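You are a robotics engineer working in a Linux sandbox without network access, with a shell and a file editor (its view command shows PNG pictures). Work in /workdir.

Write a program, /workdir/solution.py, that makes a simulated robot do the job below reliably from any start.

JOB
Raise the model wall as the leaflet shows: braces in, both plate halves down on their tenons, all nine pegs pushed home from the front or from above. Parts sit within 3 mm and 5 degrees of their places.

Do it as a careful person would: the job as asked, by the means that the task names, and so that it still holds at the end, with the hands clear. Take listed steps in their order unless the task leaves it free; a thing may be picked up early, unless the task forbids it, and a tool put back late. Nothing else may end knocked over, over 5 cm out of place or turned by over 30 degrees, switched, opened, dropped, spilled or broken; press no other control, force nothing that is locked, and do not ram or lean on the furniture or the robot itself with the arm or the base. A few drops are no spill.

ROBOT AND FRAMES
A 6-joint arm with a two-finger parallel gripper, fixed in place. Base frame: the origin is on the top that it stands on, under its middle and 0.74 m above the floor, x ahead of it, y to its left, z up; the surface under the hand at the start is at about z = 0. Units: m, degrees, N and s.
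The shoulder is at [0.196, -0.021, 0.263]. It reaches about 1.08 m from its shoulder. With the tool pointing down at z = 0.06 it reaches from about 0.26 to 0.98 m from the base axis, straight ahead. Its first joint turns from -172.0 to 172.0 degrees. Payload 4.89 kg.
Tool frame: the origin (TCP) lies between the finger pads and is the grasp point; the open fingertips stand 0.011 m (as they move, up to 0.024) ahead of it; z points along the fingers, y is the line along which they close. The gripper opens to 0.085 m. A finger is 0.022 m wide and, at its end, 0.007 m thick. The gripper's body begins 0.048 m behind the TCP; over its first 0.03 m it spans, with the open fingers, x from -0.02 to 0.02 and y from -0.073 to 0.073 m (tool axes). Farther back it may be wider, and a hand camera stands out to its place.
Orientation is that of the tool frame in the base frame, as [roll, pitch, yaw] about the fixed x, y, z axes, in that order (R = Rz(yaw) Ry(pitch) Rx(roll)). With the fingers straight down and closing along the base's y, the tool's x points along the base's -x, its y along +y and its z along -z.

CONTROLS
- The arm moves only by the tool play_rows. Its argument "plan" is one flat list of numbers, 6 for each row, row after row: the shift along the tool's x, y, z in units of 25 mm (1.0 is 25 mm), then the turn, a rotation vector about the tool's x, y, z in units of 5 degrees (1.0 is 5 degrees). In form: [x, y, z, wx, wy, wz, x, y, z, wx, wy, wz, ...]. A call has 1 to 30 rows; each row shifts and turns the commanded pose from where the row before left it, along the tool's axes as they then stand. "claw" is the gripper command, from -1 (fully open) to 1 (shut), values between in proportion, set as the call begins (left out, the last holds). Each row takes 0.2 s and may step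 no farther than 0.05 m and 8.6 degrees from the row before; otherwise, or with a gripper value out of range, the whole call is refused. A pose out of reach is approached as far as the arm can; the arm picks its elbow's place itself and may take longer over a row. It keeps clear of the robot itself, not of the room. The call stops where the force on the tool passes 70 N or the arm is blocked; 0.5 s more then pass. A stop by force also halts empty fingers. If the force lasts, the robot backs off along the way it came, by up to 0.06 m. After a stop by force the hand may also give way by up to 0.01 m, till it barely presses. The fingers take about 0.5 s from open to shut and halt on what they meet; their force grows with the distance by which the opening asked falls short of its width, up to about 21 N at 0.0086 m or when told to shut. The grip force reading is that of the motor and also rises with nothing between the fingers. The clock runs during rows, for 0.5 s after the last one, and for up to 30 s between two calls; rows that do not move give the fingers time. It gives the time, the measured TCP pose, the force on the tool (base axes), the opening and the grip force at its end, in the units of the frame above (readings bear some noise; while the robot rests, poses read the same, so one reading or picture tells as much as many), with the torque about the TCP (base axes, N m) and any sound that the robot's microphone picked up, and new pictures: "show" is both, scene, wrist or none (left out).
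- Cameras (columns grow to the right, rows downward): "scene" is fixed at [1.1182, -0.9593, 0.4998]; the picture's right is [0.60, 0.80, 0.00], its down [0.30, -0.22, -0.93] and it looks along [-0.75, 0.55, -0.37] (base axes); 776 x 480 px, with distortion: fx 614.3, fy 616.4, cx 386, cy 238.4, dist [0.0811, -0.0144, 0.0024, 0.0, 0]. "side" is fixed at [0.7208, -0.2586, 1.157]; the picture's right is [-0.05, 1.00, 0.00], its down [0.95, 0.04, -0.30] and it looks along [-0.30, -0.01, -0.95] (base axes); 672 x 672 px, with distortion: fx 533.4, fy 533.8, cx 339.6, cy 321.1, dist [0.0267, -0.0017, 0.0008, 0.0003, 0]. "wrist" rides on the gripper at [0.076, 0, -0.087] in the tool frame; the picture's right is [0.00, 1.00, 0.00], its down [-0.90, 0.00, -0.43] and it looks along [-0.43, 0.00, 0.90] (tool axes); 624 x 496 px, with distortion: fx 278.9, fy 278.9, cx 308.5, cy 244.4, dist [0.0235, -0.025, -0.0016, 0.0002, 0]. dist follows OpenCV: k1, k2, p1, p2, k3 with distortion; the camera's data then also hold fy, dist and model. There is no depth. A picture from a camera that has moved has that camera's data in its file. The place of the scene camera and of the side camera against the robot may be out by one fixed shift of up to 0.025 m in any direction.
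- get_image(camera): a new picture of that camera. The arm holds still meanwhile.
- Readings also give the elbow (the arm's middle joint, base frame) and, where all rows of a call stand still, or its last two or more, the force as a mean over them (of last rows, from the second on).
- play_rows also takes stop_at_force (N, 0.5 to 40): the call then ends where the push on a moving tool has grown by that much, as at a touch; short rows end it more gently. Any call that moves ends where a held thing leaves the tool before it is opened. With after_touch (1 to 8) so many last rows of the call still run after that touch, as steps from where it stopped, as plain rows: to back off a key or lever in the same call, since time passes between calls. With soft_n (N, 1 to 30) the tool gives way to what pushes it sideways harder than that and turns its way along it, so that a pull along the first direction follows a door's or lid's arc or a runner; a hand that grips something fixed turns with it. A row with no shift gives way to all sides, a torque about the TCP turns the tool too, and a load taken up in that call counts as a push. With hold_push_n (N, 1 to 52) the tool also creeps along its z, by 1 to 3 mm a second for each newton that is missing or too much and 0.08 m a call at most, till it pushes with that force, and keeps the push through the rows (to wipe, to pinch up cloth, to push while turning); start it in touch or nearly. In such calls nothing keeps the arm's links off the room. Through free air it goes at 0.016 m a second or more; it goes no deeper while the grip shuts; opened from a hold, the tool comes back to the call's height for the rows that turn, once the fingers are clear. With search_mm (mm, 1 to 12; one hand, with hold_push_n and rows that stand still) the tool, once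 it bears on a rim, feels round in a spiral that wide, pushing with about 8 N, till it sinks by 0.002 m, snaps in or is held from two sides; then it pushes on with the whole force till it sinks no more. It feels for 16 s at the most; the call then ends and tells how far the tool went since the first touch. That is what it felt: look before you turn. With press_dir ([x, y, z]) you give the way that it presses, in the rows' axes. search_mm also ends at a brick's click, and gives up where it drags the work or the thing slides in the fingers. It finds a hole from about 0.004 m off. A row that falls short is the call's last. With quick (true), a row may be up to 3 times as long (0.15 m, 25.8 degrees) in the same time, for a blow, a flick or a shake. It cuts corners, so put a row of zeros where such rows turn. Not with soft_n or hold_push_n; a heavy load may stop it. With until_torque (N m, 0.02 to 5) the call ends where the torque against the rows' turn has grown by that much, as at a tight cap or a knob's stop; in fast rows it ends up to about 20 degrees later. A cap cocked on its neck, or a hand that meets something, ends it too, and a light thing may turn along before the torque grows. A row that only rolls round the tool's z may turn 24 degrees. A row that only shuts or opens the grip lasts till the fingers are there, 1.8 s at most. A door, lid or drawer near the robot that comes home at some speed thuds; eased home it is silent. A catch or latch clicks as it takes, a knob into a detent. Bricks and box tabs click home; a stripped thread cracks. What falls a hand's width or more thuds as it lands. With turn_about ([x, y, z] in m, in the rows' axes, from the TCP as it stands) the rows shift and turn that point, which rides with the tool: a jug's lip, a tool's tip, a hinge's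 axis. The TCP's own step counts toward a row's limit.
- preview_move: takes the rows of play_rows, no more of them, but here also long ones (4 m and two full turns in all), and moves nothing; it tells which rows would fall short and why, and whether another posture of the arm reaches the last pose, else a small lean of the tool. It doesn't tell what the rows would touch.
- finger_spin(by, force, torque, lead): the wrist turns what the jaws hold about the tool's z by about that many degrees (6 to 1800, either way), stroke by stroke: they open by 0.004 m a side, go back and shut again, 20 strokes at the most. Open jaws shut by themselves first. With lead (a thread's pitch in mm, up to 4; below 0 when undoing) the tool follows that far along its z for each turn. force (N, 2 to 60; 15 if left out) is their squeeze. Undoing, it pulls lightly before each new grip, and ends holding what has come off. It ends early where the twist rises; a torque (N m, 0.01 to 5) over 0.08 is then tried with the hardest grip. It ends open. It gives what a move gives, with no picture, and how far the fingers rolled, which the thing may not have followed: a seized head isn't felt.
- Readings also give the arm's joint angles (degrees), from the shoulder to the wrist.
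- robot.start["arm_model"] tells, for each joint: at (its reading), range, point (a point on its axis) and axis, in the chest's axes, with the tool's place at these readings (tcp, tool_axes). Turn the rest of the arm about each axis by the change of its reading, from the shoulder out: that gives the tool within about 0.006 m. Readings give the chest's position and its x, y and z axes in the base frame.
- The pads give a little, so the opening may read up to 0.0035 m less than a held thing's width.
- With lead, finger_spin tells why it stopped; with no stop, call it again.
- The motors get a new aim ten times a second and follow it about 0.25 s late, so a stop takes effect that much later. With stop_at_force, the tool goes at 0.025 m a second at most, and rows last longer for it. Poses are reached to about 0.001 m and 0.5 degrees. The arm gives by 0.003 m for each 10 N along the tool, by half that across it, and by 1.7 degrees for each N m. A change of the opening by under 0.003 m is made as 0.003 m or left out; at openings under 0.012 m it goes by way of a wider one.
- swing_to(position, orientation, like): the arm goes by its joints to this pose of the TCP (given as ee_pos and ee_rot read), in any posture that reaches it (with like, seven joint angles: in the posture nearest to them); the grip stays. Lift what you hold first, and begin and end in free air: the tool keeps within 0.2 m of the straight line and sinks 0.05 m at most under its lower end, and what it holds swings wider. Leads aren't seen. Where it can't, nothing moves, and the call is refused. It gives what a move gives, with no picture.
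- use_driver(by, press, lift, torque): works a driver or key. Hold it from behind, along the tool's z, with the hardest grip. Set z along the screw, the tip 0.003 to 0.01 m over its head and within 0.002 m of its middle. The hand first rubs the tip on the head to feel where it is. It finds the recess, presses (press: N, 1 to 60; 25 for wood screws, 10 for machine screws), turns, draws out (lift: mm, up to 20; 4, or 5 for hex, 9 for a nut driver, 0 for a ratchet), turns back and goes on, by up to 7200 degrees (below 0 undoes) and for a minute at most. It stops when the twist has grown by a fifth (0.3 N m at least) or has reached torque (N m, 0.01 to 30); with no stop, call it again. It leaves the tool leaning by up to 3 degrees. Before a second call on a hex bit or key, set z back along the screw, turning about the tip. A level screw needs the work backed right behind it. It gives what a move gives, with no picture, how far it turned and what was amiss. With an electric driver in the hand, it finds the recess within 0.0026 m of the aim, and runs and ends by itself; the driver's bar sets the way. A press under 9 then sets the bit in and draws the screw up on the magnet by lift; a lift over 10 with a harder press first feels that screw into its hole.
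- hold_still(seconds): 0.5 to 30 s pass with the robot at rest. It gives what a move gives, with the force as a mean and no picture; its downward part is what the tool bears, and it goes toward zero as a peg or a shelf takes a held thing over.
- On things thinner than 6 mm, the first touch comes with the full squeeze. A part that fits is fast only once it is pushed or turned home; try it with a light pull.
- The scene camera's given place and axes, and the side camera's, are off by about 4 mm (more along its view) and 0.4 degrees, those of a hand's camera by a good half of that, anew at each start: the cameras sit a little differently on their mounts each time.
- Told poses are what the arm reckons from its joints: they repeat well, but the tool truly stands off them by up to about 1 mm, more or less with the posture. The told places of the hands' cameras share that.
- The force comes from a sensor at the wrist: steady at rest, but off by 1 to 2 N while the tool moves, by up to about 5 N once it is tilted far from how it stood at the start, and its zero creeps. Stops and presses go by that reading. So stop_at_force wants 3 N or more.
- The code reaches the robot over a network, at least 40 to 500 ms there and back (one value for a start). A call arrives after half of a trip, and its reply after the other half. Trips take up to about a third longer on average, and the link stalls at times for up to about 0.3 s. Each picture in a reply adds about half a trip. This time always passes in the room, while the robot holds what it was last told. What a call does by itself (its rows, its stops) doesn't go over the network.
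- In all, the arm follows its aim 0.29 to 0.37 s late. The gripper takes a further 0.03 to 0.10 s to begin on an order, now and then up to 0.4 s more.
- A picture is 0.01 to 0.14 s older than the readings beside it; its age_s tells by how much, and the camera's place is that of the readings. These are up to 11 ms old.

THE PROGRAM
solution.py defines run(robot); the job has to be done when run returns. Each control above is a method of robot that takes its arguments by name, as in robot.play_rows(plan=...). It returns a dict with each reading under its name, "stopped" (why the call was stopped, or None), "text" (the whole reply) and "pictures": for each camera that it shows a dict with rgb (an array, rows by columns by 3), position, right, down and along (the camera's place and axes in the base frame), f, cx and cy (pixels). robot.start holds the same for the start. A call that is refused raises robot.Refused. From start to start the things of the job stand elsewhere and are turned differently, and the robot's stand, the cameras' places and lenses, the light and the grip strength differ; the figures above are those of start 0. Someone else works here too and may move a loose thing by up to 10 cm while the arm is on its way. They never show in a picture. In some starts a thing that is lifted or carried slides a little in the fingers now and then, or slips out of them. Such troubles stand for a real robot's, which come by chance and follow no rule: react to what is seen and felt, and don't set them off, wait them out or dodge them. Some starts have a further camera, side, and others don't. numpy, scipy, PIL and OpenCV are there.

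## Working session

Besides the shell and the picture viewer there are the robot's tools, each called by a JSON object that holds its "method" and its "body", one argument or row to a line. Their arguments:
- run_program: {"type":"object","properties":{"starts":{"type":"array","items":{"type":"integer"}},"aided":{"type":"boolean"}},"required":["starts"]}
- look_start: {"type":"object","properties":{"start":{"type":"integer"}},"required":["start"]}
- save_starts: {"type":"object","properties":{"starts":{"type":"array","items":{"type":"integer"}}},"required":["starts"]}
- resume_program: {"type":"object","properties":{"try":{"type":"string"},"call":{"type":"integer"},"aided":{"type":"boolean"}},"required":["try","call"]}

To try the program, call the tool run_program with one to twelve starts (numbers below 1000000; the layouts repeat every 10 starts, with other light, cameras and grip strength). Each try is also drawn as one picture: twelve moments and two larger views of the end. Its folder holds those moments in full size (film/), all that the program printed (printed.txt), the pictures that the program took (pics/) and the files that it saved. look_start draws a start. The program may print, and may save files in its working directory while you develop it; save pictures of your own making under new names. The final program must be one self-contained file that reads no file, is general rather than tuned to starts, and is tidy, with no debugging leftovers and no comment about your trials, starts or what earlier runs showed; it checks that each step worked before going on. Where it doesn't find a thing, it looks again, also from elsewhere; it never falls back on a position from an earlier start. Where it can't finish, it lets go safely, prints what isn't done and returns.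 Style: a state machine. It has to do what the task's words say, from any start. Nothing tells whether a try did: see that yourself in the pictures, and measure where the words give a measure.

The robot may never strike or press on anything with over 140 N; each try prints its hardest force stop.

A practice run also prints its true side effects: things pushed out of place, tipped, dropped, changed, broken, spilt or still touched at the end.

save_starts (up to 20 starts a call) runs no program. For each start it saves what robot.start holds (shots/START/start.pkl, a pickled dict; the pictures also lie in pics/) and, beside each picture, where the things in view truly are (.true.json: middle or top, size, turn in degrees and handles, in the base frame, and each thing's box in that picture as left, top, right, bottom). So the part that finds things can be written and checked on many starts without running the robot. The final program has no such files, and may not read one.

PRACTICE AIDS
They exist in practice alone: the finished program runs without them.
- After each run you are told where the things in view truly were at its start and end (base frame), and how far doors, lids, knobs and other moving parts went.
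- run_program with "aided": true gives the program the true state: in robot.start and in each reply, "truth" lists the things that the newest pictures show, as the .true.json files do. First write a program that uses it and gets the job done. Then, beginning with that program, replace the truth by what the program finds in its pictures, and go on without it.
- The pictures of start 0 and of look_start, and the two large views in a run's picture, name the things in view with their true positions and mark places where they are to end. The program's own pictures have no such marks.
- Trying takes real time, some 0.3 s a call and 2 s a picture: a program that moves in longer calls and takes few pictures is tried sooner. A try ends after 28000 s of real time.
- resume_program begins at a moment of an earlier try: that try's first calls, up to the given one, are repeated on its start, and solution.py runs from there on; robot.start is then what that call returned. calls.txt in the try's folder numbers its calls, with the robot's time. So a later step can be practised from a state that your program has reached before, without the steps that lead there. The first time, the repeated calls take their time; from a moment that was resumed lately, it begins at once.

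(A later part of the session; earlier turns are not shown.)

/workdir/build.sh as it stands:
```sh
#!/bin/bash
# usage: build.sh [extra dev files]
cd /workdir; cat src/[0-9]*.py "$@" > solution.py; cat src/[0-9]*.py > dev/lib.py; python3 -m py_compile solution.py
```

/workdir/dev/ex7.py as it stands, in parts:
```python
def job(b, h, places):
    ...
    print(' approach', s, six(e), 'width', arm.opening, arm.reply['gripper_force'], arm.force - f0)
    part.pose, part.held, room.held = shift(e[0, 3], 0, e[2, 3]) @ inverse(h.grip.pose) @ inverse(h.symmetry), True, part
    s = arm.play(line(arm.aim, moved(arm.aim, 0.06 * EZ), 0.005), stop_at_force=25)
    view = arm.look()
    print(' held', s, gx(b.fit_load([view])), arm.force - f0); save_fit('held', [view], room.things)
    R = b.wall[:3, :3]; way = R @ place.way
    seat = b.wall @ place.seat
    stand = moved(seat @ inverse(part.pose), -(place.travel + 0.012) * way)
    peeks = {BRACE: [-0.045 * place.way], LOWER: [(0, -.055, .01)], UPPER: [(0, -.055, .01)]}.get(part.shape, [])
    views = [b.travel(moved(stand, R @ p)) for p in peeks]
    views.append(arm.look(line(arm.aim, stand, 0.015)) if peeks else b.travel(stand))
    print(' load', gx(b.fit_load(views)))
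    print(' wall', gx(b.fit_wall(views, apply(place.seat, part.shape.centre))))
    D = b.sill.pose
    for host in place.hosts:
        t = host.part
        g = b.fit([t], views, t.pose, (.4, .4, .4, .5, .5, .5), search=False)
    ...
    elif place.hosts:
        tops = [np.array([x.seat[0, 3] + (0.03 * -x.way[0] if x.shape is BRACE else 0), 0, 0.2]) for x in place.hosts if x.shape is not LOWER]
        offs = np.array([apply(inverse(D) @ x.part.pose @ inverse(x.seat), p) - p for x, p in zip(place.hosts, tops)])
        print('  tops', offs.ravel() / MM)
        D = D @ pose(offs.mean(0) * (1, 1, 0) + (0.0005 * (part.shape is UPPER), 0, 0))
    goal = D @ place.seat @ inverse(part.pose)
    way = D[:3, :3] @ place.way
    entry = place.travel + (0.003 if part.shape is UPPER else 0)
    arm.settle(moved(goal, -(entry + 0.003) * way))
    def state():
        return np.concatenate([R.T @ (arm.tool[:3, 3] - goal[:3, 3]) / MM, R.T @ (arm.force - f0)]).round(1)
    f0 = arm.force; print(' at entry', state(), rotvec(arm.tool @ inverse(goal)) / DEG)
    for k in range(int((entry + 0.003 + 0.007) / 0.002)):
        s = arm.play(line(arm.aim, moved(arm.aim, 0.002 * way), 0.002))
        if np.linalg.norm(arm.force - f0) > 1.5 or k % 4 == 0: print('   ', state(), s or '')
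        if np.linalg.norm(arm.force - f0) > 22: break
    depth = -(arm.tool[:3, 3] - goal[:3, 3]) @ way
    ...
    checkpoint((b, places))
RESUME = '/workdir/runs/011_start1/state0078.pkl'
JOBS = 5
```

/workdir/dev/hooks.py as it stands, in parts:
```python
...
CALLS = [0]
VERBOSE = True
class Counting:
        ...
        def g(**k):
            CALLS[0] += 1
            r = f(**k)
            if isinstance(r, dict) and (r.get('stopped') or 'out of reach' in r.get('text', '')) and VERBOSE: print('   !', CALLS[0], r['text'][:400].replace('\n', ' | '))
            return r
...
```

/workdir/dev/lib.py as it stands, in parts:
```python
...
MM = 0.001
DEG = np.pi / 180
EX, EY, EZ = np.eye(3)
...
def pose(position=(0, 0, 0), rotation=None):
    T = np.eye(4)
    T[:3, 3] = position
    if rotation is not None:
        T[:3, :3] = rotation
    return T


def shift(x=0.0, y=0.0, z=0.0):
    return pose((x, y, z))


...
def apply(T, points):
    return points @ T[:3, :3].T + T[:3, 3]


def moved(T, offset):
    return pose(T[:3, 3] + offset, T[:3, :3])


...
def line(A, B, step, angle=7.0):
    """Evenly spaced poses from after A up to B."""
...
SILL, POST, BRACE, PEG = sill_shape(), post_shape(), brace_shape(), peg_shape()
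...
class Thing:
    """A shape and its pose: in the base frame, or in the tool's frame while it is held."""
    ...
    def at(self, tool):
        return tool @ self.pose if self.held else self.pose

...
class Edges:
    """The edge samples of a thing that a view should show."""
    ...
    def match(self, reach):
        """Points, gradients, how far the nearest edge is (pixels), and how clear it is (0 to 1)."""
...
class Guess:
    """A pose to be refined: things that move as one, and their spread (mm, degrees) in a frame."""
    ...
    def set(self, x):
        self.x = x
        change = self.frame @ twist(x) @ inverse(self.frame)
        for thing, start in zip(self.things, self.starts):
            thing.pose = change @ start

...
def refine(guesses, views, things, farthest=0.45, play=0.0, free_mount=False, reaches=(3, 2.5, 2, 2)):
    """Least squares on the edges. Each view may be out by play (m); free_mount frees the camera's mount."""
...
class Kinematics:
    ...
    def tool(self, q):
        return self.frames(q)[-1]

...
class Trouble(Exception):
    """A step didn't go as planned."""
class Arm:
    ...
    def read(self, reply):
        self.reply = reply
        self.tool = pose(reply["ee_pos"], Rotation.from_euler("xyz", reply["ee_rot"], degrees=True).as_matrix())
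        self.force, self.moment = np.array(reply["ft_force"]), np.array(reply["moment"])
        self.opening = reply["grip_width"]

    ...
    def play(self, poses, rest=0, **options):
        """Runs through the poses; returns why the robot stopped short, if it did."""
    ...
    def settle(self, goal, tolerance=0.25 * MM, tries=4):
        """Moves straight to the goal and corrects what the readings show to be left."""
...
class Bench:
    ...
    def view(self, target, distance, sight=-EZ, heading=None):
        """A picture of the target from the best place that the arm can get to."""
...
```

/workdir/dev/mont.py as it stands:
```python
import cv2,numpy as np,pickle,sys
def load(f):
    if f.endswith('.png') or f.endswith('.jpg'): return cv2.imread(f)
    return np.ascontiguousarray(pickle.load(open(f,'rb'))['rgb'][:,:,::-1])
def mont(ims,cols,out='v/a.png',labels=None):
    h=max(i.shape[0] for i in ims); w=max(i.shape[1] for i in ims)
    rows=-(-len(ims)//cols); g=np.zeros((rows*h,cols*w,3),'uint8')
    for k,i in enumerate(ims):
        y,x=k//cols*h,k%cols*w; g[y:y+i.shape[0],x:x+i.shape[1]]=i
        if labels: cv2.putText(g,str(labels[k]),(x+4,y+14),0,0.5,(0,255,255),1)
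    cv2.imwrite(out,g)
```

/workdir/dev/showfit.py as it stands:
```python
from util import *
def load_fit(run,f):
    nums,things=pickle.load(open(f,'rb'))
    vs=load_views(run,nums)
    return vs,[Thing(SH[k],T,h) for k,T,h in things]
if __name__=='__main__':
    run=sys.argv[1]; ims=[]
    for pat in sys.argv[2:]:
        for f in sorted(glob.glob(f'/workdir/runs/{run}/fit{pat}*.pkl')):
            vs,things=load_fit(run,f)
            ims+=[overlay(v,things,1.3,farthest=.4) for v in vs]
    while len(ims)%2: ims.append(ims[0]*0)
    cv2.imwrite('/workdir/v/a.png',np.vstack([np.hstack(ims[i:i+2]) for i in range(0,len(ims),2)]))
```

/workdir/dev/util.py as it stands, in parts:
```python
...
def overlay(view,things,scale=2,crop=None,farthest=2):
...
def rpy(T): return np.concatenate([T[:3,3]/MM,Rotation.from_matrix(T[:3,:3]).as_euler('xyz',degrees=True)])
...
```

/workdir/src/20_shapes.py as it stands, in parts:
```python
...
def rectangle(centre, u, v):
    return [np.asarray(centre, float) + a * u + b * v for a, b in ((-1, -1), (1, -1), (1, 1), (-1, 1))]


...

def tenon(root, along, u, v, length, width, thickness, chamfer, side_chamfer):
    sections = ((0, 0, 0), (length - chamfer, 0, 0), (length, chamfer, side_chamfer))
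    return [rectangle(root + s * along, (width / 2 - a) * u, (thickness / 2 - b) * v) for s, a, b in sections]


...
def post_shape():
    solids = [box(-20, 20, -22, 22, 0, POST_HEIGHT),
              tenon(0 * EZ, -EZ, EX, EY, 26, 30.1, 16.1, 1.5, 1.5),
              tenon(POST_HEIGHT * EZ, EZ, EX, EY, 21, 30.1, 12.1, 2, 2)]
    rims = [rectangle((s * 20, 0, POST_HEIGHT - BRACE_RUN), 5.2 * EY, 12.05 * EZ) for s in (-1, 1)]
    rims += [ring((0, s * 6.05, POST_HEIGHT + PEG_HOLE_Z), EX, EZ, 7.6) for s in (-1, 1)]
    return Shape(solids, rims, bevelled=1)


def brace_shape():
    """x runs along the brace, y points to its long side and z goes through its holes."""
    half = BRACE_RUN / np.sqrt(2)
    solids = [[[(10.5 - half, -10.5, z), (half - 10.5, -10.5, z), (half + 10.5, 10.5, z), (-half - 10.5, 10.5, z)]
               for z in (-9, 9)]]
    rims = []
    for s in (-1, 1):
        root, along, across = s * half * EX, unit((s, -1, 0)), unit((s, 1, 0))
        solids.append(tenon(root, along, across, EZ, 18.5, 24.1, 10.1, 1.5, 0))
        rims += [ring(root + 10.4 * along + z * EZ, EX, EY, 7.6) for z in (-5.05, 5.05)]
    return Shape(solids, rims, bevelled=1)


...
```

View /workdir/v/a.png

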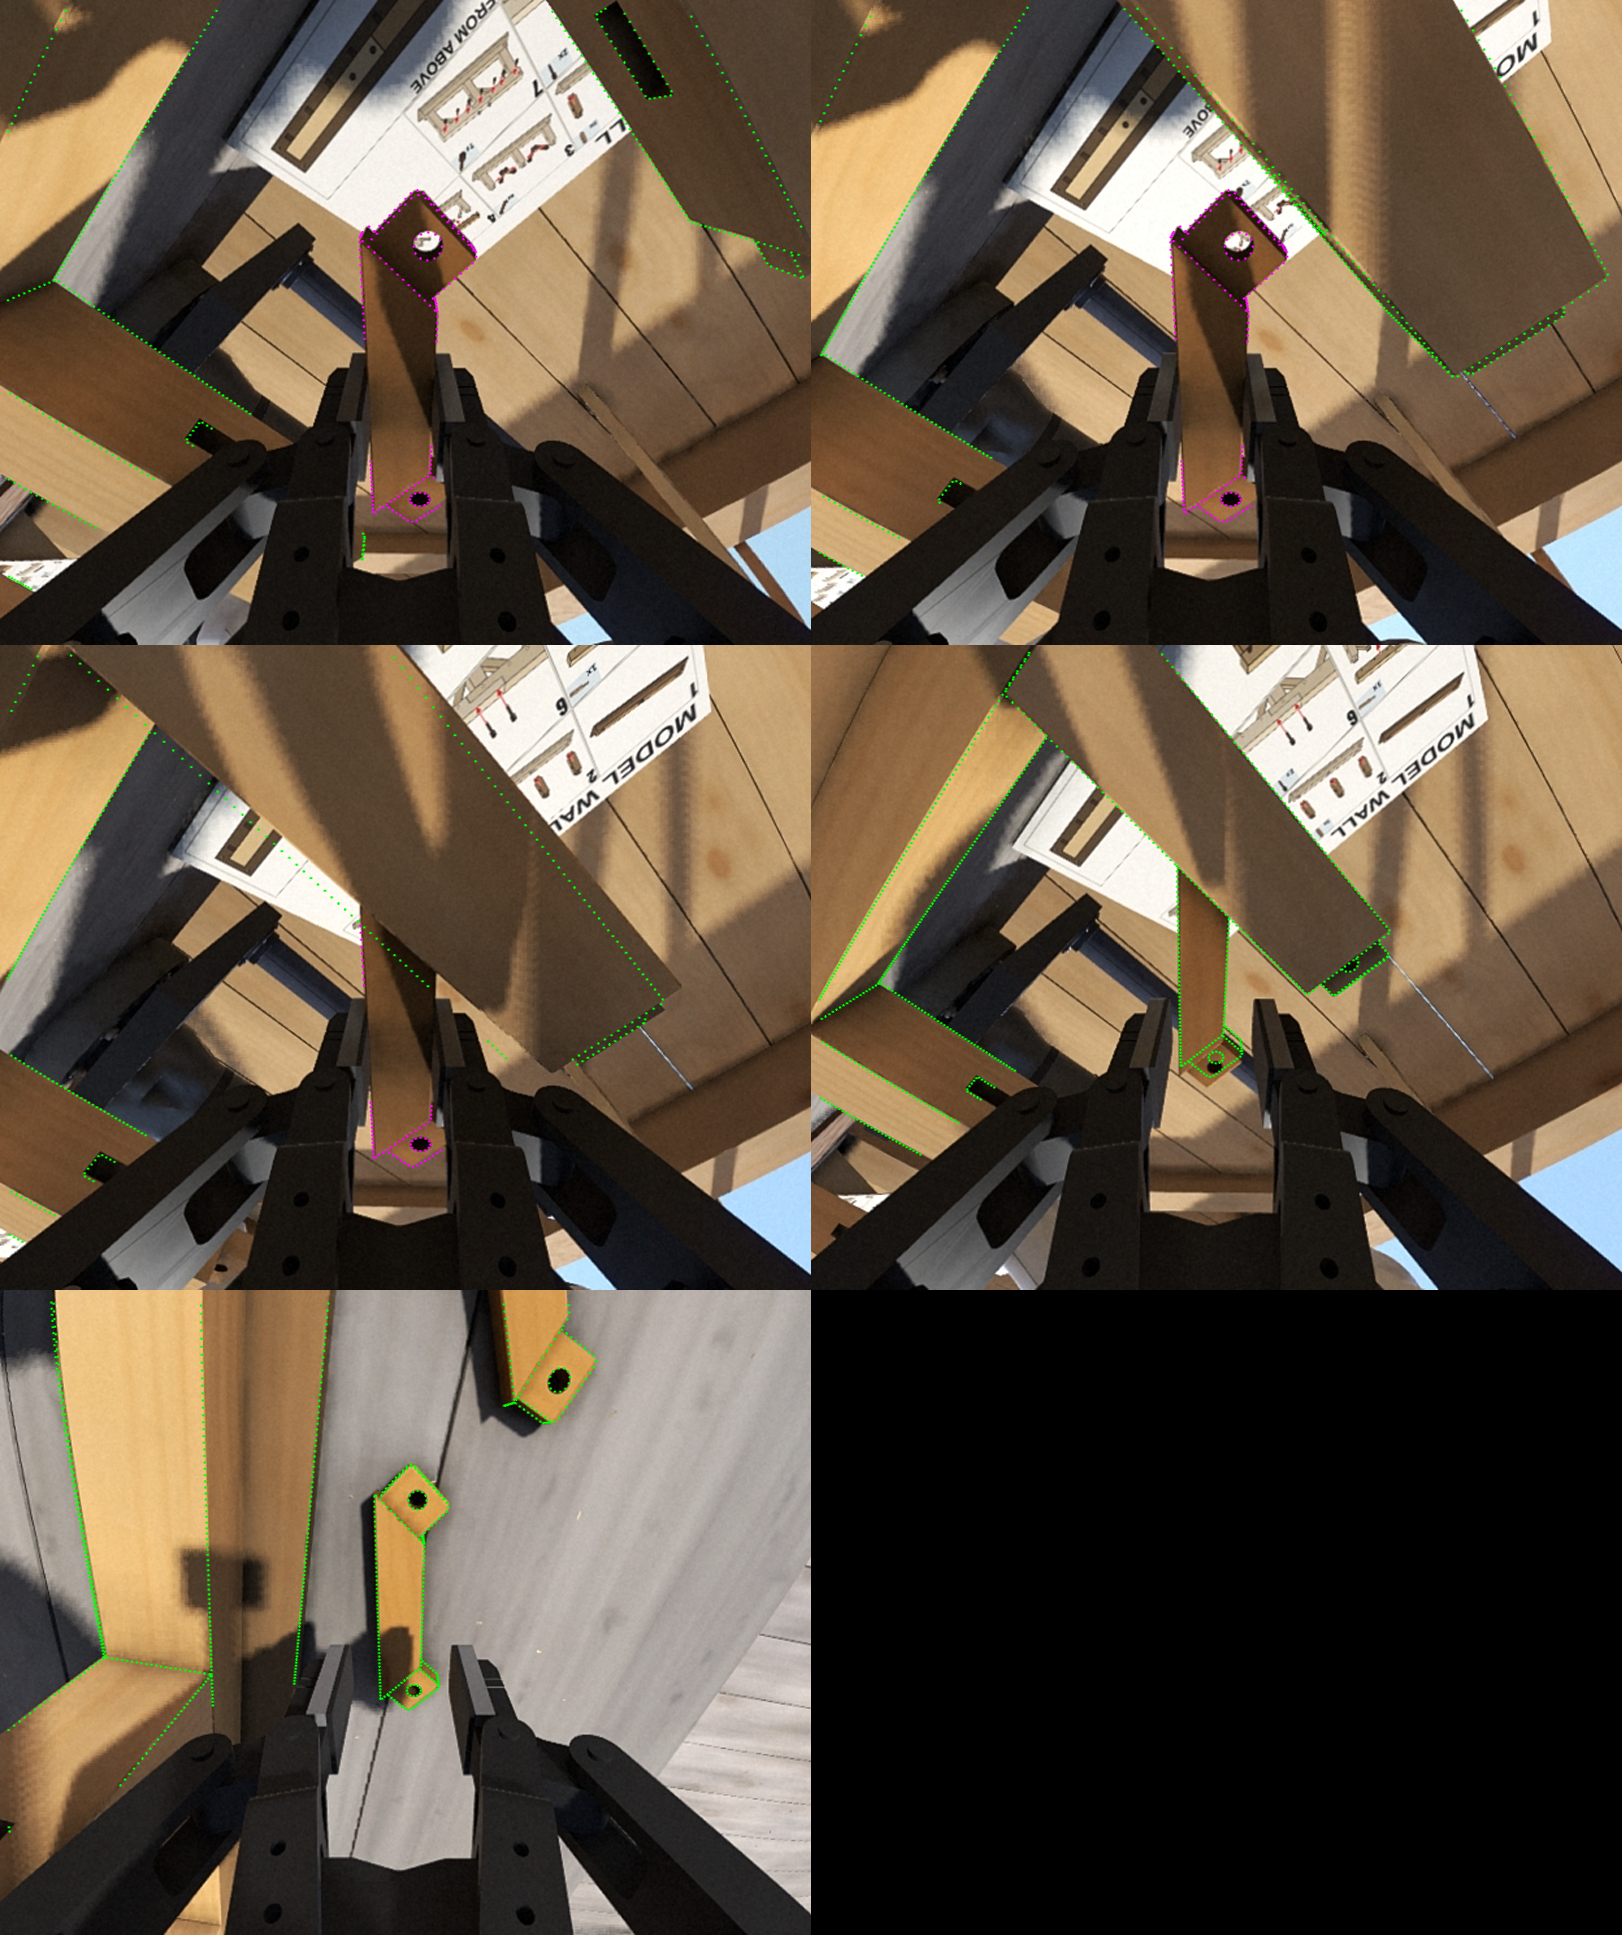

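```bash
cd /workdir && python3 - <<'E'
s=open('dev/ex7.py').read()
s=s.replace("BRACE: [-0.045 * place.way]","BRACE: [-0.045 * place.way - 0.03 * EY]")
a=s.index("    arm.settle(moved(goal, -(entry + 0.003) * way))")
s=s[:a]+'''    if PROBES and part.shape is PROBE_SHAPE:
        for off in PROBES:
            arm.settle(moved(goal, -(entry + 0.003) * way + R @ np.array(off) * MM), 0.15 * MM)
            p0 = R.T @ (arm.tool[:3, 3] - goal[:3, 3]) / MM; f0 = arm.force
            s = arm.play(line(arm.aim, moved(arm.aim, 0.013 * way), 0.002), stop_at_force=3)
            print(off, p0.round(1), '->', (R.T @ (arm.tool[:3, 3] - goal[:3, 3]) / MM).round(1), R.T @ (arm.force - f0), (s or '')[:10])
            arm.play(line(arm.aim, moved(goal, -(entry + 0.003) * way + R @ np.array(off) * MM), 0.004))
        raise Trouble('probed')
'''+s[a:]
s=s[:s.index('RESUME = \'')]+'''RESUME = '/workdir/runs/014_start1/state0112.pkl'
JOBS = 5
PROBE_SHAPE = BRACE
PROBES = [(0, y, 0) for y in (0, -.3, .3, -.6, .6, -1, 1, -1.5, 1.5, -2, 2)] + [(0, 0, z) for z in (-.7, .7, -1.4, 1.4, -2, 2)]
'''
open('dev/ex7.py','w').write(s)
s=open('dev/hooks.py').read()
s=s.replace("VERBOSE = True","VERBOSE = False")
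open('dev/hooks.py','w').write(s)
E
./build.sh dev/hooks.py dev/ex7.py; tail -3 runs/014_start1/calls.txt; head -3 runs/014_start1/calls.txt
```

```text
152 306.9 s play_rows
153 310.1 s play_rows
154 311.3 s play_rows
1 1.6 s play_rows
2 3.6 s play_rows
3 10.5 s play_rows
```

{"method": "resume_program", "body": {
  "try": "runs/014_start1",
  "call": 112
}}

```text
start 1: the program crashed; ended at 408 s after 114 calls; force stops 0; side effects: wm brace2 is still touched; picture: runs/015_start1/film.png
truly, at the start (base frame, m): model post middle [0.527, -0.424, 0.02], turned 91.0 degrees; model post middle [0.439, -0.399, 0.02], turned 83.0 degrees; model post middle [0.544, -0.187, 0.02], turned 86.0 degrees; knee brace middle [0.422, -0.207, 0.009], turned 101.0 degrees; knee brace middle [0.433, -0.062, 0.009], turned 116.0 degrees; knee brace middle [0.539, 0.041, 0.009], turned 80.0 degrees; knee brace middle [0.428, 0.138, 0.009], turned 97.0 degrees; lower plate half middle [0.323, -0.602, 0.024], turned 171.0 degrees; upper plate half middle [0.394, -0.71, 0.024], turned 178.0 degrees; headed peg middle [0.31, 0.12, 0.037], turned 65.0 degrees; headed peg middle [0.274, 0.137, 0.037], turned 65.0 degrees; headed peg middle [0.237, 0.154, 0.037], turned 65.0 degrees; headed peg middle [0.327, 0.156, 0.037], turned 65.0 degrees; headed peg middle [0.29, 0.173, 0.037], turned 65.0 degrees; headed peg middle [0.254, 0.19, 0.037], turned 65.0 degrees; headed peg middle [0.344, 0.192, 0.037], turned 65.0 degrees
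truly, at the end (base frame, m): model post middle [0.319, -0.476, 0.114], turned -90.0 degrees; model post middle [0.32, -0.26, 0.114], turned -91.0 degrees; model post middle [0.32, -0.025, 0.114], turned 90.0 degrees; knee brace middle [0.422, -0.207, 0.009], turned 101.0 degrees; knee brace middle [0.433, -0.062, 0.009], turned 116.0 degrees; knee brace middle [0.323, -0.408, 0.163], turned -90.0 degrees; knee brace middle [0.428, 0.138, 0.009], turned 97.0 degrees; lower plate half middle [0.323, -0.602, 0.024], turned 171.0 degrees; upper plate half middle [0.394, -0.71, 0.024], turned 178.0 degrees; headed peg middle [0.31, 0.12, 0.037], turned 65.0 degrees; headed peg middle [0.274, 0.137, 0.037], turned 65.0 degrees; headed peg middle [0.237, 0.154, 0.037], turned 65.0 degrees; headed peg middle [0.327, 0.156, 0.037], turned 65.0 degrees; headed peg middle [0.29, 0.173, 0.037], turned 65.0 degrees; headed peg middle [0.254, 0.19, 0.037], turned 65.0 degrees; headed peg middle [0.344, 0.192, 0.037], turned 65.0 degrees
brace 1 lying [-0.11 -0.6  -1.01  0.17 -0.04  0.13] s0.95 n227 e[0.04 0.09 0.22 0.15 0.18 0.04]
 approach None [ 0.44 -0.7  -0.78 -0.13  0.22 -0.19] width 0.0216 26.3 [ 0.  -0.5  0. ]
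 held None [-0.2   0.05 -1.11  0.64  0.29  0.25] s0.86 n171 e[0.05 0.03 0.12 0.24 0.09 0.03] [-0.1 -0.2 -1.2]
 load [-0.11 -0.05  0.06  0.15 -0.07 -0.13] s0.78 n342 e[0.04 0.02 0.08 0.18 0.07 0.02]
 wall [-0.82 -0.4   0.41  0.15  0.07  0.22] s0.73 n929 e[0.01 0.03 0.03 0.03 0.01 0.01]
  host [-0.14  0.11 -0.47  0.23  0.14  0.17] s0.84 n453 e[0.03 0.12 0.04 0.05 0.02 0.04] [ 0.63 -0.02  0.17 -0.06 -0.02 -0.19]
(0, 0, 0) [20.8 -0.5 -0.3] -> [17.8 -0.1  0.4] [-0.4  0.  -0.7] stopped in
(0, -0.3, 0) [21.4 -0.4  0. ] -> [17.3 -0.1  0.5] [2.1 0.2 2.5] stopped in
(0, 0.3, 0) [21.4 -0.3 -0.3] -> [16.8 -0.1  0.9] [0.7 0.6 0.6] stopped in
(0, -0.6, 0) [21.6 -0.3  0. ] -> [16.6 -0.6  0.5] [ 0.7 -0.   0.4] stopped in
(0, 0.6, 0) [20.9  0.4  0. ] -> [17.3  0.4  0.5] [0.8 0.8 1.1] stopped in
(0, -1, 0) [21.8 -0.9 -0.1] -> [16.9 -0.9  0.4] [0.7 0.3 0.2] stopped in
(0, 1, 0) [21.1  1.5  0. ] -> [17.6  1.3  0.3] [0.7 0.3 0.8] stopped in
(0, -1.5, 0) [21.7 -1.5  0.1] -> [16.9 -1.6 -0.1] [-0.4  0.2  0. ] stopped in
(0, 1.5, 0) [21.7  1.6 -0.3] -> [16.8  1.3  0.6] [ 0.6 -0.   1.5] stopped in
(0, -2, 0) [21.9 -1.8 -0.5] -> [17.  -2.  -0.2] [ 0.6 -0.3  0.5] stopped in
(0, 2, 0) [21.   1.6 -0.3] -> [8.7 1.8 0.7] [-0.5  0.4  0.2] 
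(0, 0, -0.7) [21.5 -0.6 -0.8] -> [18.7 -0.3 -1. ] [1.  0.2 1. ] stopped in
(0, 0, 0.7) [22.1  0.9  0.8] -> [17.2  0.5  1.2] [-0.1  0.2  0. ] stopped in
(0, 0, -1.4) [21.4  0.  -2.1] -> [17.5 -0.4 -2.5] [ 0.6 -0.1  0.1] stopped in
(0, 0, 1.4) [21.6 -0.4  1.8] -> [15.3 -0.1  1.5] [-0.1 -0.2 -1.4] stopped in
(0, 0, -2) [21.9 -0.3 -1.9] -> [17.  -0.1 -2.1] [0.6 0.3 0.2] stopped in
(0, 0, 2) [21.7 -0.1  1.2] -> [15.6  0.1  1.4] [-0.7 -0.3 -1.2] stopped in
Traceback (most recent call last):
  File "solution.py", line 1386, in run
    job(b, h, places)
    ~~~^^^^^^^^^^^^^^
  File "solution.py", line 1351, in job
    raise Trouble('probed')
<run_path>.Trouble: probed
```

```bash
cd /workdir/dev && export OMP_NUM_THREADS=1 OPENBLAS_NUM_THREADS=1; ls ../runs/015_start1 | tr '\n' ' '; cat > t16.py <<'E'
from showfit import *
run='015_start1'
f=lambda n:glob.glob(f'/workdir/runs/{run}/fit*_{n}.pkl')[0]
vs,things=load_fit(run,f('stand'))
print('wall',rpy(things[0].pose))
load=[t for t in things if t.held][0]
print('load',rpy(load.pose)); print('mount',rpy(vs[0].camera.mount),rpy(vs[0].camera.told))
print('centre',apply(vs[-1].tool@load.pose,np.array([0,-.005,0])), rpy(vs[-1].tool))
for t in things:
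    if t.shape is POST: print(rpy(t.pose))
v2,th2=load_fit(run,f('lying'))
for t in th2:
    if t.shape is BRACE: print('lying',rpy(t.pose))
ims=[overlay(vs[0],things,4,(240,120,420,430),.4),overlay(vs[1],things,4,(240,120,420,430),.4)]
mont(ims,2,'/workdir/v/a.png')
E
python3 t16.py
```

```text
calls.txt film film.png fit000_lying.pkl fit001_held.pkl fit003_stand.pkl pics printed.txt solution.py state0112.pkl view000.pkl view001.pkl view002.pkl view003.pkl wall [ 320.193 -260.768   -0.563    0.055   -0.037   90.199]
load [   0.136   -0.027   16.153   -0.799   -0.219 -179.879]
mount [ 75.332   0.329 -85.304 -25.773  -0.154  89.958] [ 75.6    -0.5   -86.2   -25.581   0.062  89.941]
centre [ 0.323 -0.4    0.16 ] [ 339.255 -396.224  156.76    89.346   45.388  -90.158]
[ 320.788 -260.737   44.189    0.209    0.217   90.807]
[319.948 -25.087  43.949   0.386  -0.415  90.006]
[ 321.001 -475.161   43.465   -0.009   -0.061   90.008]
lying [428.969 -64.187   8.749   0.875  -0.08  115.61 ]
lying [ 417.987 -207.473    8.508    0.91    -0.065  101.32 ]
lying [423.908 137.579   8.91    0.196   0.205  96.948]
lying [534.439  42.119   8.205   0.874  -0.02   79.488]
```

View /workdir/v/a.png

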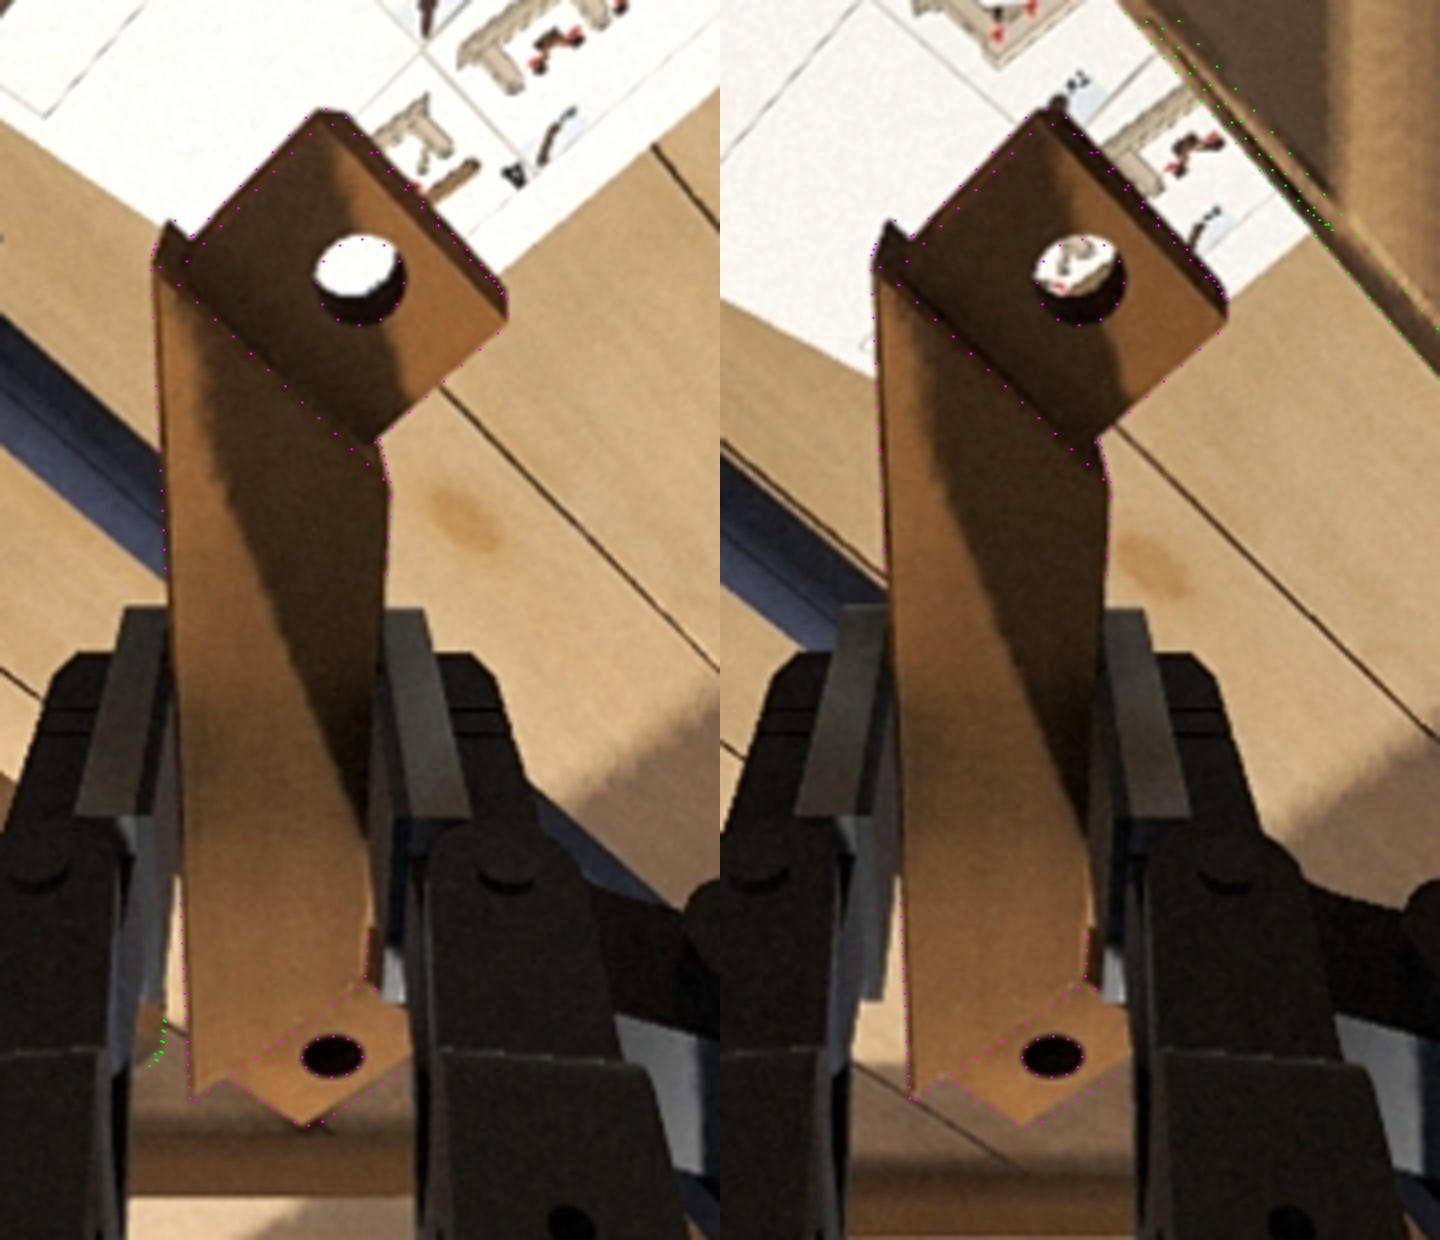

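```bash
cd /workdir && python3 - <<'E'
s=open('dev/ex7.py').read()
a=s.index("            s = arm.play(line(arm.aim, moved(arm.aim, 0.013 * way)"); b=s.index("        raise Trouble('probed')")
s=s[:a]+'''            back = arm.aim; out = []
            for d in (0.005, 0.004):
                arm.play(line(arm.aim, moved(arm.aim, d * way), 0.002), rest=2)
                out += [(R.T @ (arm.tool[:3, 3] - goal[:3, 3]) / MM).round(1), R.T @ (arm.force - f0)]
            print(p0.round(1), (R.T @ (back[:3, 3] - goal[:3, 3]) / MM - p0).round(1), '->', *out)
            arm.play(line(arm.aim, back, 0.004))
'''+s[b:]
s=s[:s.index('PROBES = [')]+'''PROBES = [(0, y, z) for z in (0, 1.2, -1.2) for y in (0, 1, 2, 3, -1, -2)]
'''
open('dev/ex7.py','w').write(s)
s=open('src/20_shapes.py').read()
s=s.replace('''def tenon(root, along, u, v, length, width, thickness, chamfer, side_chamfer):
    sections = ((0, 0, 0), (length - chamfer, 0, 0), (length, chamfer, side_chamfer))
    return [rectangle(root + s * along, (width / 2 - a) * u, (thickness / 2 - b) * v) for s, a, b in sections]''','''def tenon(root, along, u, v, length, width, thickness, chamfer):
    sections = ((0, 0), (length - chamfer, 0), (length, chamfer))
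    return [rectangle(root + s * along, (width / 2 - less) * u, (thickness / 2 - less) * v) for s, less in sections]''')
s=s.replace("16.1, 1.5, 1.5)","16.1, 1.5)").replace("12.1, 2, 2)","12.1, 2)").replace("10.1, 1.5, 0)","10.1, 1.5)")
open('src/20_shapes.py','w').write(s)
E
./build.sh dev/hooks.py dev/ex7.py
```

```text
(no output)
```

{"method": "resume_program", "body": {
  "try": "runs/014_start1",
  "call": 112
}}

```text
start 1: the program crashed; ended at 452 s after 138 calls; force stops 0; side effects: wm brace2 is still touched; picture: runs/016_start1/film.png
truly, at the start (base frame, m): model post middle [0.527, -0.424, 0.02], turned 91.0 degrees; model post middle [0.439, -0.399, 0.02], turned 83.0 degrees; model post middle [0.544, -0.187, 0.02], turned 86.0 degrees; knee brace middle [0.422, -0.207, 0.009], turned 101.0 degrees; knee brace middle [0.433, -0.062, 0.009], turned 116.0 degrees; knee brace middle [0.539, 0.041, 0.009], turned 80.0 degrees; knee brace middle [0.428, 0.138, 0.009], turned 97.0 degrees; lower plate half middle [0.323, -0.602, 0.024], turned 171.0 degrees; upper plate half middle [0.394, -0.71, 0.024], turned 178.0 degrees; headed peg middle [0.31, 0.12, 0.037], turned 65.0 degrees; headed peg middle [0.274, 0.137, 0.037], turned 65.0 degrees; headed peg middle [0.237, 0.154, 0.037], turned 65.0 degrees; headed peg middle [0.327, 0.156, 0.037], turned 65.0 degrees; headed peg middle [0.29, 0.173, 0.037], turned 65.0 degrees; headed peg middle [0.254, 0.19, 0.037], turned 65.0 degrees; headed peg middle [0.344, 0.192, 0.037], turned 65.0 degrees
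truly, at the end (base frame, m): model post middle [0.32, -0.475, 0.114], turned -90.0 degrees; model post middle [0.32, -0.26, 0.114], turned -91.0 degrees; model post middle [0.32, -0.025, 0.114], turned 90.0 degrees; knee brace middle [0.422, -0.207, 0.009], turned 101.0 degrees; knee brace middle [0.433, -0.062, 0.009], turned 116.0 degrees; knee brace middle [0.323, -0.407, 0.16], turned -88.0 degrees; knee brace middle [0.428, 0.138, 0.009], turned 97.0 degrees; lower plate half middle [0.323, -0.602, 0.024], turned 171.0 degrees; upper plate half middle [0.394, -0.71, 0.024], turned 178.0 degrees; headed peg middle [0.31, 0.12, 0.037], turned 65.0 degrees; headed peg middle [0.274, 0.137, 0.037], turned 65.0 degrees; headed peg middle [0.237, 0.154, 0.037], turned 65.0 degrees; headed peg middle [0.327, 0.156, 0.037], turned 65.0 degrees; headed peg middle [0.29, 0.173, 0.037], turned 65.0 degrees; headed peg middle [0.254, 0.19, 0.037], turned 65.0 degrees; headed peg middle [0.344, 0.192, 0.037], turned 65.0 degrees
0.03 0.01 0.01]
  host [-0.1   0.05 -0.57  0.26  0.12  0.19] s0.78 n446 e[0.03 0.12 0.04 0.06 0.02 0.04] [ 0.68 -0.08  0.07 -0.04 -0.04 -0.18]
[21.9 -0.3 -0.1] [0.7 0.9 1.2] -> [17.5 -0.1  0.3] [1.5 1.  1.2] [15.3 -0.2  1.6] [7.61 0.09 6.29]
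[21.3  0.9 -0.3] [0.8 0.6 0.9] -> [16.7  1.   0.6] [ 1.81 -0.41  3.5 ] [15.3  0.3  1.2] [ 9.11 -0.11  7.78]
[21.8  3.1 -0.9] [0.2 0.1 1.6] -> [16.9  2.3  0.2] [ 1.3 -0.2  2.6] [15.3  2.3  1.3] [10.21 -2.31  5.78]
[22.3  3.3  0.4] [ 0.6 -0.   0.9] -> [16.9  2.8  0.4] [ 1.3 -0.5  1.6] [15.4  2.2  1.2] [ 9.11 -3.5   3.98]
[21.  -0.2  0.6] [ 1.3 -0.2  1.1] -> [16.1 -0.8  0.9] [ 1.6 -0.   1.2] [15.2 -0.6  1.6] [11.21  1.29  5.18]
[21.2 -2.7  0.1] [1.4 0.6 1.7] -> [17.3 -2.5  0.2] [ 2.5  -0.3   1.19] [15.6 -2.9  1.4] [13.81 -0.9   2.67]
[21.4 -0.3  1.1] [1.4 0.2 1.5] -> [16.3 -0.1  1.1] [ 1.3 -0.   1.1] [14.1  0.2  2.4] [ 7.91 -0.2   2.99]
[21.6  0.9  1.2] [1.7 0.1 1.2] -> [17.2  0.8  1.1] [ 0.6 -0.5  0.3] [12.9  0.9  0.8] [ 0.7 -0.3  0.2]
[21.3  1.3  1.3] [2.2 0.3 1.5] -> [16.9  1.5  1. ] [ 0.3  0.  -0.6] [12.6  1.5  1.3] [ 0.  -0.1  0.1]
[20.9  3.2  1.1] [ 2.4 -0.3  1.4] -> [16.4  2.7  1. ] [ 0.4 -0.1  0.7] [14.5  1.9  2. ] [ 7.41 -1.7   3.48]
[21.2 -1.2  1.1] [ 2.3 -0.3  1.1] -> [16.6 -1.5  1.3] [ 1.9 -0.6  0.3] [15.7 -1.6  1.9] [13.11 -1.9   4.17]
[21.8 -1.3  1.5] [ 1.9 -0.4  0.9] -> [17.1 -1.3  1.5] [ 0.  -0.3  0.2] [16.  -1.7  2.1] [12.21 -1.7   3.37]
[22.1  0.1 -1.3] [ 1.9 -0.9  1.4] -> [17.6 -0.  -0.5] [ 1.5 -0.1  2.7] [15.9 -0.4  0.6] [9.41 0.09 5.08]
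[21.3  1.2 -1. ] [ 2.3 -0.3  1.4] -> [16.7  1.5  0. ] [ 2.11 -1.2   2.79] [15.3  0.8  0.5] [11.91 -0.61  7.68]
[21.1  2.5 -1.4] [ 2.9 -0.8  1.6] -> [17.3  2.3 -0.5] [ 2.71 -1.    3.39] [15.1  2.1  0.6] [ 9.41 -1.71  6.18]
[22.   4.  -1.5] [ 2.2 -1.4  1.4] -> [17.2  3.3 -0.5] [ 2.6  -0.8   2.49] [15.6  3.3  0.5] [ 9.81 -2.81  5.58]
[19.   0.6 -2.3] [ 2.5 -1.5  1.1] -> [16.2 -0.1 -1.6] [ 8.5  -0.9   2.48] [15.  -0.1 -0.9] [17.31 -0.5   3.67]
[21.5 -2.3 -0.9] [ 3.2 -1.1  0.7] -> [17.7 -2.3 -0.7] [ 1.4 -0.1  2.3] [15.9 -2.5  0.2] [11.51 -1.91  6.58]
Traceback (most recent call last):
  File "solution.py", line 1389, in run
    job(b, h, places)
    ~~~^^^^^^^^^^^^^^
  File "solution.py", line 1354, in job
    raise Trouble('probed')
<run_path>.Trouble: probed
```

```bash
cd /workdir/dev && export OMP_NUM_THREADS=1 OPENBLAS_NUM_THREADS=1; cat >> util.py <<'E'
def residuals(thing,view,things,farthest=.35,least=4):
    e=Edges(thing,view,things,farthest)
    if not e.count: return
    pts,grad,miss,clear=e.match(3)
    T=thing.at(view.tool); g=grad@T[:3,:3]
    key=[tuple(np.round(np.concatenate([p-t*(p@t),t])*[1e3,1e3,1e3,1,1,1],1)) for p,t in zip(e.point,[thing.shape.tangent[np.flatnonzero((thing.shape.point==p).all(1))[0]] for p in e.point])]
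    for k in sorted(set(key)):
        m=np.array([x==k for x in key])&(clear>.2)
        if m.sum()>=least:
            gm=g[m].mean(0); d=np.median(miss[m])
            print('  at',np.round(e.point[m].mean(0)*1e3,1),'t',np.array(k[3:]),'n',m.sum(),'rim' if e.rim[m][0] else 'crease' if e.crease[m][0] else 'sil','px %.2f sd %.2f'%(d,miss[m].std()),'mm',np.round(gm/(gm@gm)*d*1e3,2))
E
cat > t16.py <<'E'
from showfit import *
run='016_start1'
f=lambda n:glob.glob(f'/workdir/runs/{run}/fit*_{n}.pkl')[0]
vs,things=load_fit(run,f('stand'))
load=[t for t in things if t.held][0]
post=[t for t in things if t.shape is POST][2]
for v in vs:
    print('post'); residuals(post,v,things)
print('load',rpy(load.pose)); residuals(load,vs[0],things)
for v in vs:
    c=Thing(POST,post.pose); g=Guess([c],post.pose@shift(.02,0,.084),(1,1,1,.5,.5,.5)); refine([g],[v],[t for t in things if t is not post],farthest=.35); print(g.x/np.repeat([MM,DEG],3),g.error/np.repeat([MM,DEG],3))
ims=[overlay(vs[0],things,1.5,None,.4),overlay(vs[1],things,1.5,None,.4)]
mont(ims,2,'/workdir/v/a.png')
E
python3 t16.py
```

```text
post
  at [  8. -22. 144.] t [-1.  0.  0.] n 12 sil px -0.37 sd 0.13 mm [ 0.    0.08 -0.11]
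  at [  1.  -6. 163.] t [-1.  0.  0.] n 14 crease px -0.59 sd 0.32 mm [ 0.    0.16 -0.19]
  at [  0.  -4. 165.] t [-1.  0.  0.] n 13 sil px 0.15 sd 0.53 mm [-0.   -0.04  0.05]
  at [ 15.   -6.  157.7] t [0. 0. 1.] n 4 crease px 0.34 sd 0.46 mm [ 0.11  0.05 -0.  ]
  at [ 15.1   0.  163. ] t [ 0. -1.  0.] n 6 sil px -0.21 sd 0.82 mm [-0.08 -0.   -0.04]
  at [ 15.1   6.  157.7] t [0. 0. 1.] n 5 sil px -0.01 sd 0.04 mm [-0. -0.  0.]
  at [ 20. -22. 106.] t [0. 0. 1.] n 38 crease px -3.26 sd 2.80 mm [-0.8  -0.35  0.  ]
  at [20.  -5.2 84. ] t [0. 0. 1.] n 12 rim px 0.05 sd 0.10 mm [ 0.01  0.   -0.  ]
  at [20.  0. 72.] t [ 0. -1.  0.] n 5 rim px -0.13 sd 0.04 mm [-0.01 -0.   -0.05]
  at [20.  0. 96.] t [0. 1. 0.] n 5 rim px -0.17 sd 0.13 mm [ 0.04 -0.    0.05]
  at [ 20.    0.7 144. ] t [ 0. -1.  0.] n 21 sil px -0.41 sd 0.85 mm [-0.15 -0.   -0.09]
  at [20.   5.2 84. ] t [ 0.  0. -1.] n 12 rim px -0.21 sd 0.06 mm [0.07 0.02 0.  ]
  at [20. 22. 98.] t [0. 0. 1.] n 46 sil px -0.07 sd 0.12 mm [-0.03 -0.01  0.  ]
post
  at [-20. -22. 109.] t [0. 0. 1.] n 35 sil px 0.06 sd 0.57 mm [ 0.01  0.01 -0.  ]
  at [  0. -22. 144.] t [-1.  0.  0.] n 20 sil px 0.21 sd 0.41 mm [-0.   -0.04  0.04]
  at [ -0.  -6. 163.] t [-1.  0.  0.] n 15 sil px 0.16 sd 0.09 mm [-0.   -0.04  0.04]
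  at [ 20. -22.  89.] t [0. 0. 1.] n 55 crease px 0.11 sd 1.78 mm [ 0.03  0.   -0.  ]
  at [20.  -5.2 85.6] t [0. 0. 1.] n 10 rim px 0.12 sd 0.99 mm [0.04 0.   0.  ]
  at [20.  0. 96.] t [0. 1. 0.] n 5 rim px -2.05 sd 0.42 mm [0.69 0.   0.08]
  at [ 20.  -0. 144.] t [ 0. -1.  0.] n 22 sil px -0.16 sd 0.13 mm [-0.06 -0.   -0.  ]
  at [20.   5.2 84. ] t [ 0.  0. -1.] n 12 rim px -1.18 sd 0.27 mm [ 0.4   0.02 -0.  ]
  at [20. 22. 81.] t [0. 0. 1.] n 63 sil px -0.00 sd 0.35 mm [-0. -0.  0.]
load [ -0.208  -0.086  15.886   0.748  -0.196 179.958]
  at [-52.9  10.5  -3. ] t [0. 0. 1.] n 6 sil px -0.29 sd 0.04 mm [-0.05  0.09 -0.  ]
  at [-55.5 -13.1  -3.6] t [ 0.7 -0.7  0. ] n 10 crease px -2.01 sd 0.63 mm [-0.47 -0.47  0.04]
  at [-55.5 -13.1   3.6] t [-0.7  0.7  0. ] n 10 sil px 0.79 sd 0.16 mm [-0.2  -0.2   0.02]
  at [-54.4 -12.   -5. ] t [ 0.7 -0.7  0. ] n 12 crease px -0.48 sd 0.12 mm [-0.11 -0.11  0.01]
  at [-31.9 -10.5  -3. ] t [0. 0. 1.] n 6 sil px -0.22 sd 0.04 mm [ 0.02  0.08 -0.  ]
  at [-57.    2.5  -5. ] t [-0.7 -0.7  0. ] n 8 crease px -0.95 sd 1.12 mm [-0.22  0.22  0.03]
  at [-57.    2.5   5. ] t [-0.7 -0.7  0. ] n 8 sil px 0.37 sd 0.12 mm [ 0.09 -0.09 -0.01]
  at [-43.1   0.6  -9. ] t [-0.7  0.7  0. ] n 13 crease px 0.19 sd 1.47 mm [-0.05 -0.05  0.02]
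  at [-39.9 -14.5  -5. ] t [-0.7 -0.7  0. ] n 8 sil px -0.45 sd 0.30 mm [-0.11  0.11  0.06]
  at [  5.6 -10.5  -9. ] t [-1.  0.  0.] n 11 sil px 0.00 sd 0.56 mm [ 0. -0. -0.]
  at [-0.  10.5 -9. ] t [1. 0. 0.] n 30 sil px 0.19 sd 0.62 mm [-0.    0.07 -0.01]
  at [42.6  0.2 -9. ] t [-0.7 -0.7  0. ] n 11 sil px 0.49 sd 0.53 mm [ 0.11 -0.11 -0.15]
  at [58.5  1.  -5. ] t [ 0.7 -0.7  0. ] n 6 sil px -0.22 sd 0.08 mm [-0.05 -0.05  0.07]
  at [56.6 -9.9 -5. ] t [-0.7 -0.7  0. ] n 9 sil px 0.21 sd 0.11 mm [ 0.05 -0.05 -0.07]
[-0.055  0.201  0.017 -0.119 -0.048  0.085] [0.066 0.163 0.062 0.128 0.05  0.076]
[-0.005  0.022  0.186 -0.051 -0.015 -0.062] [0.017 0.058 0.087 0.079 0.022 0.042]
```

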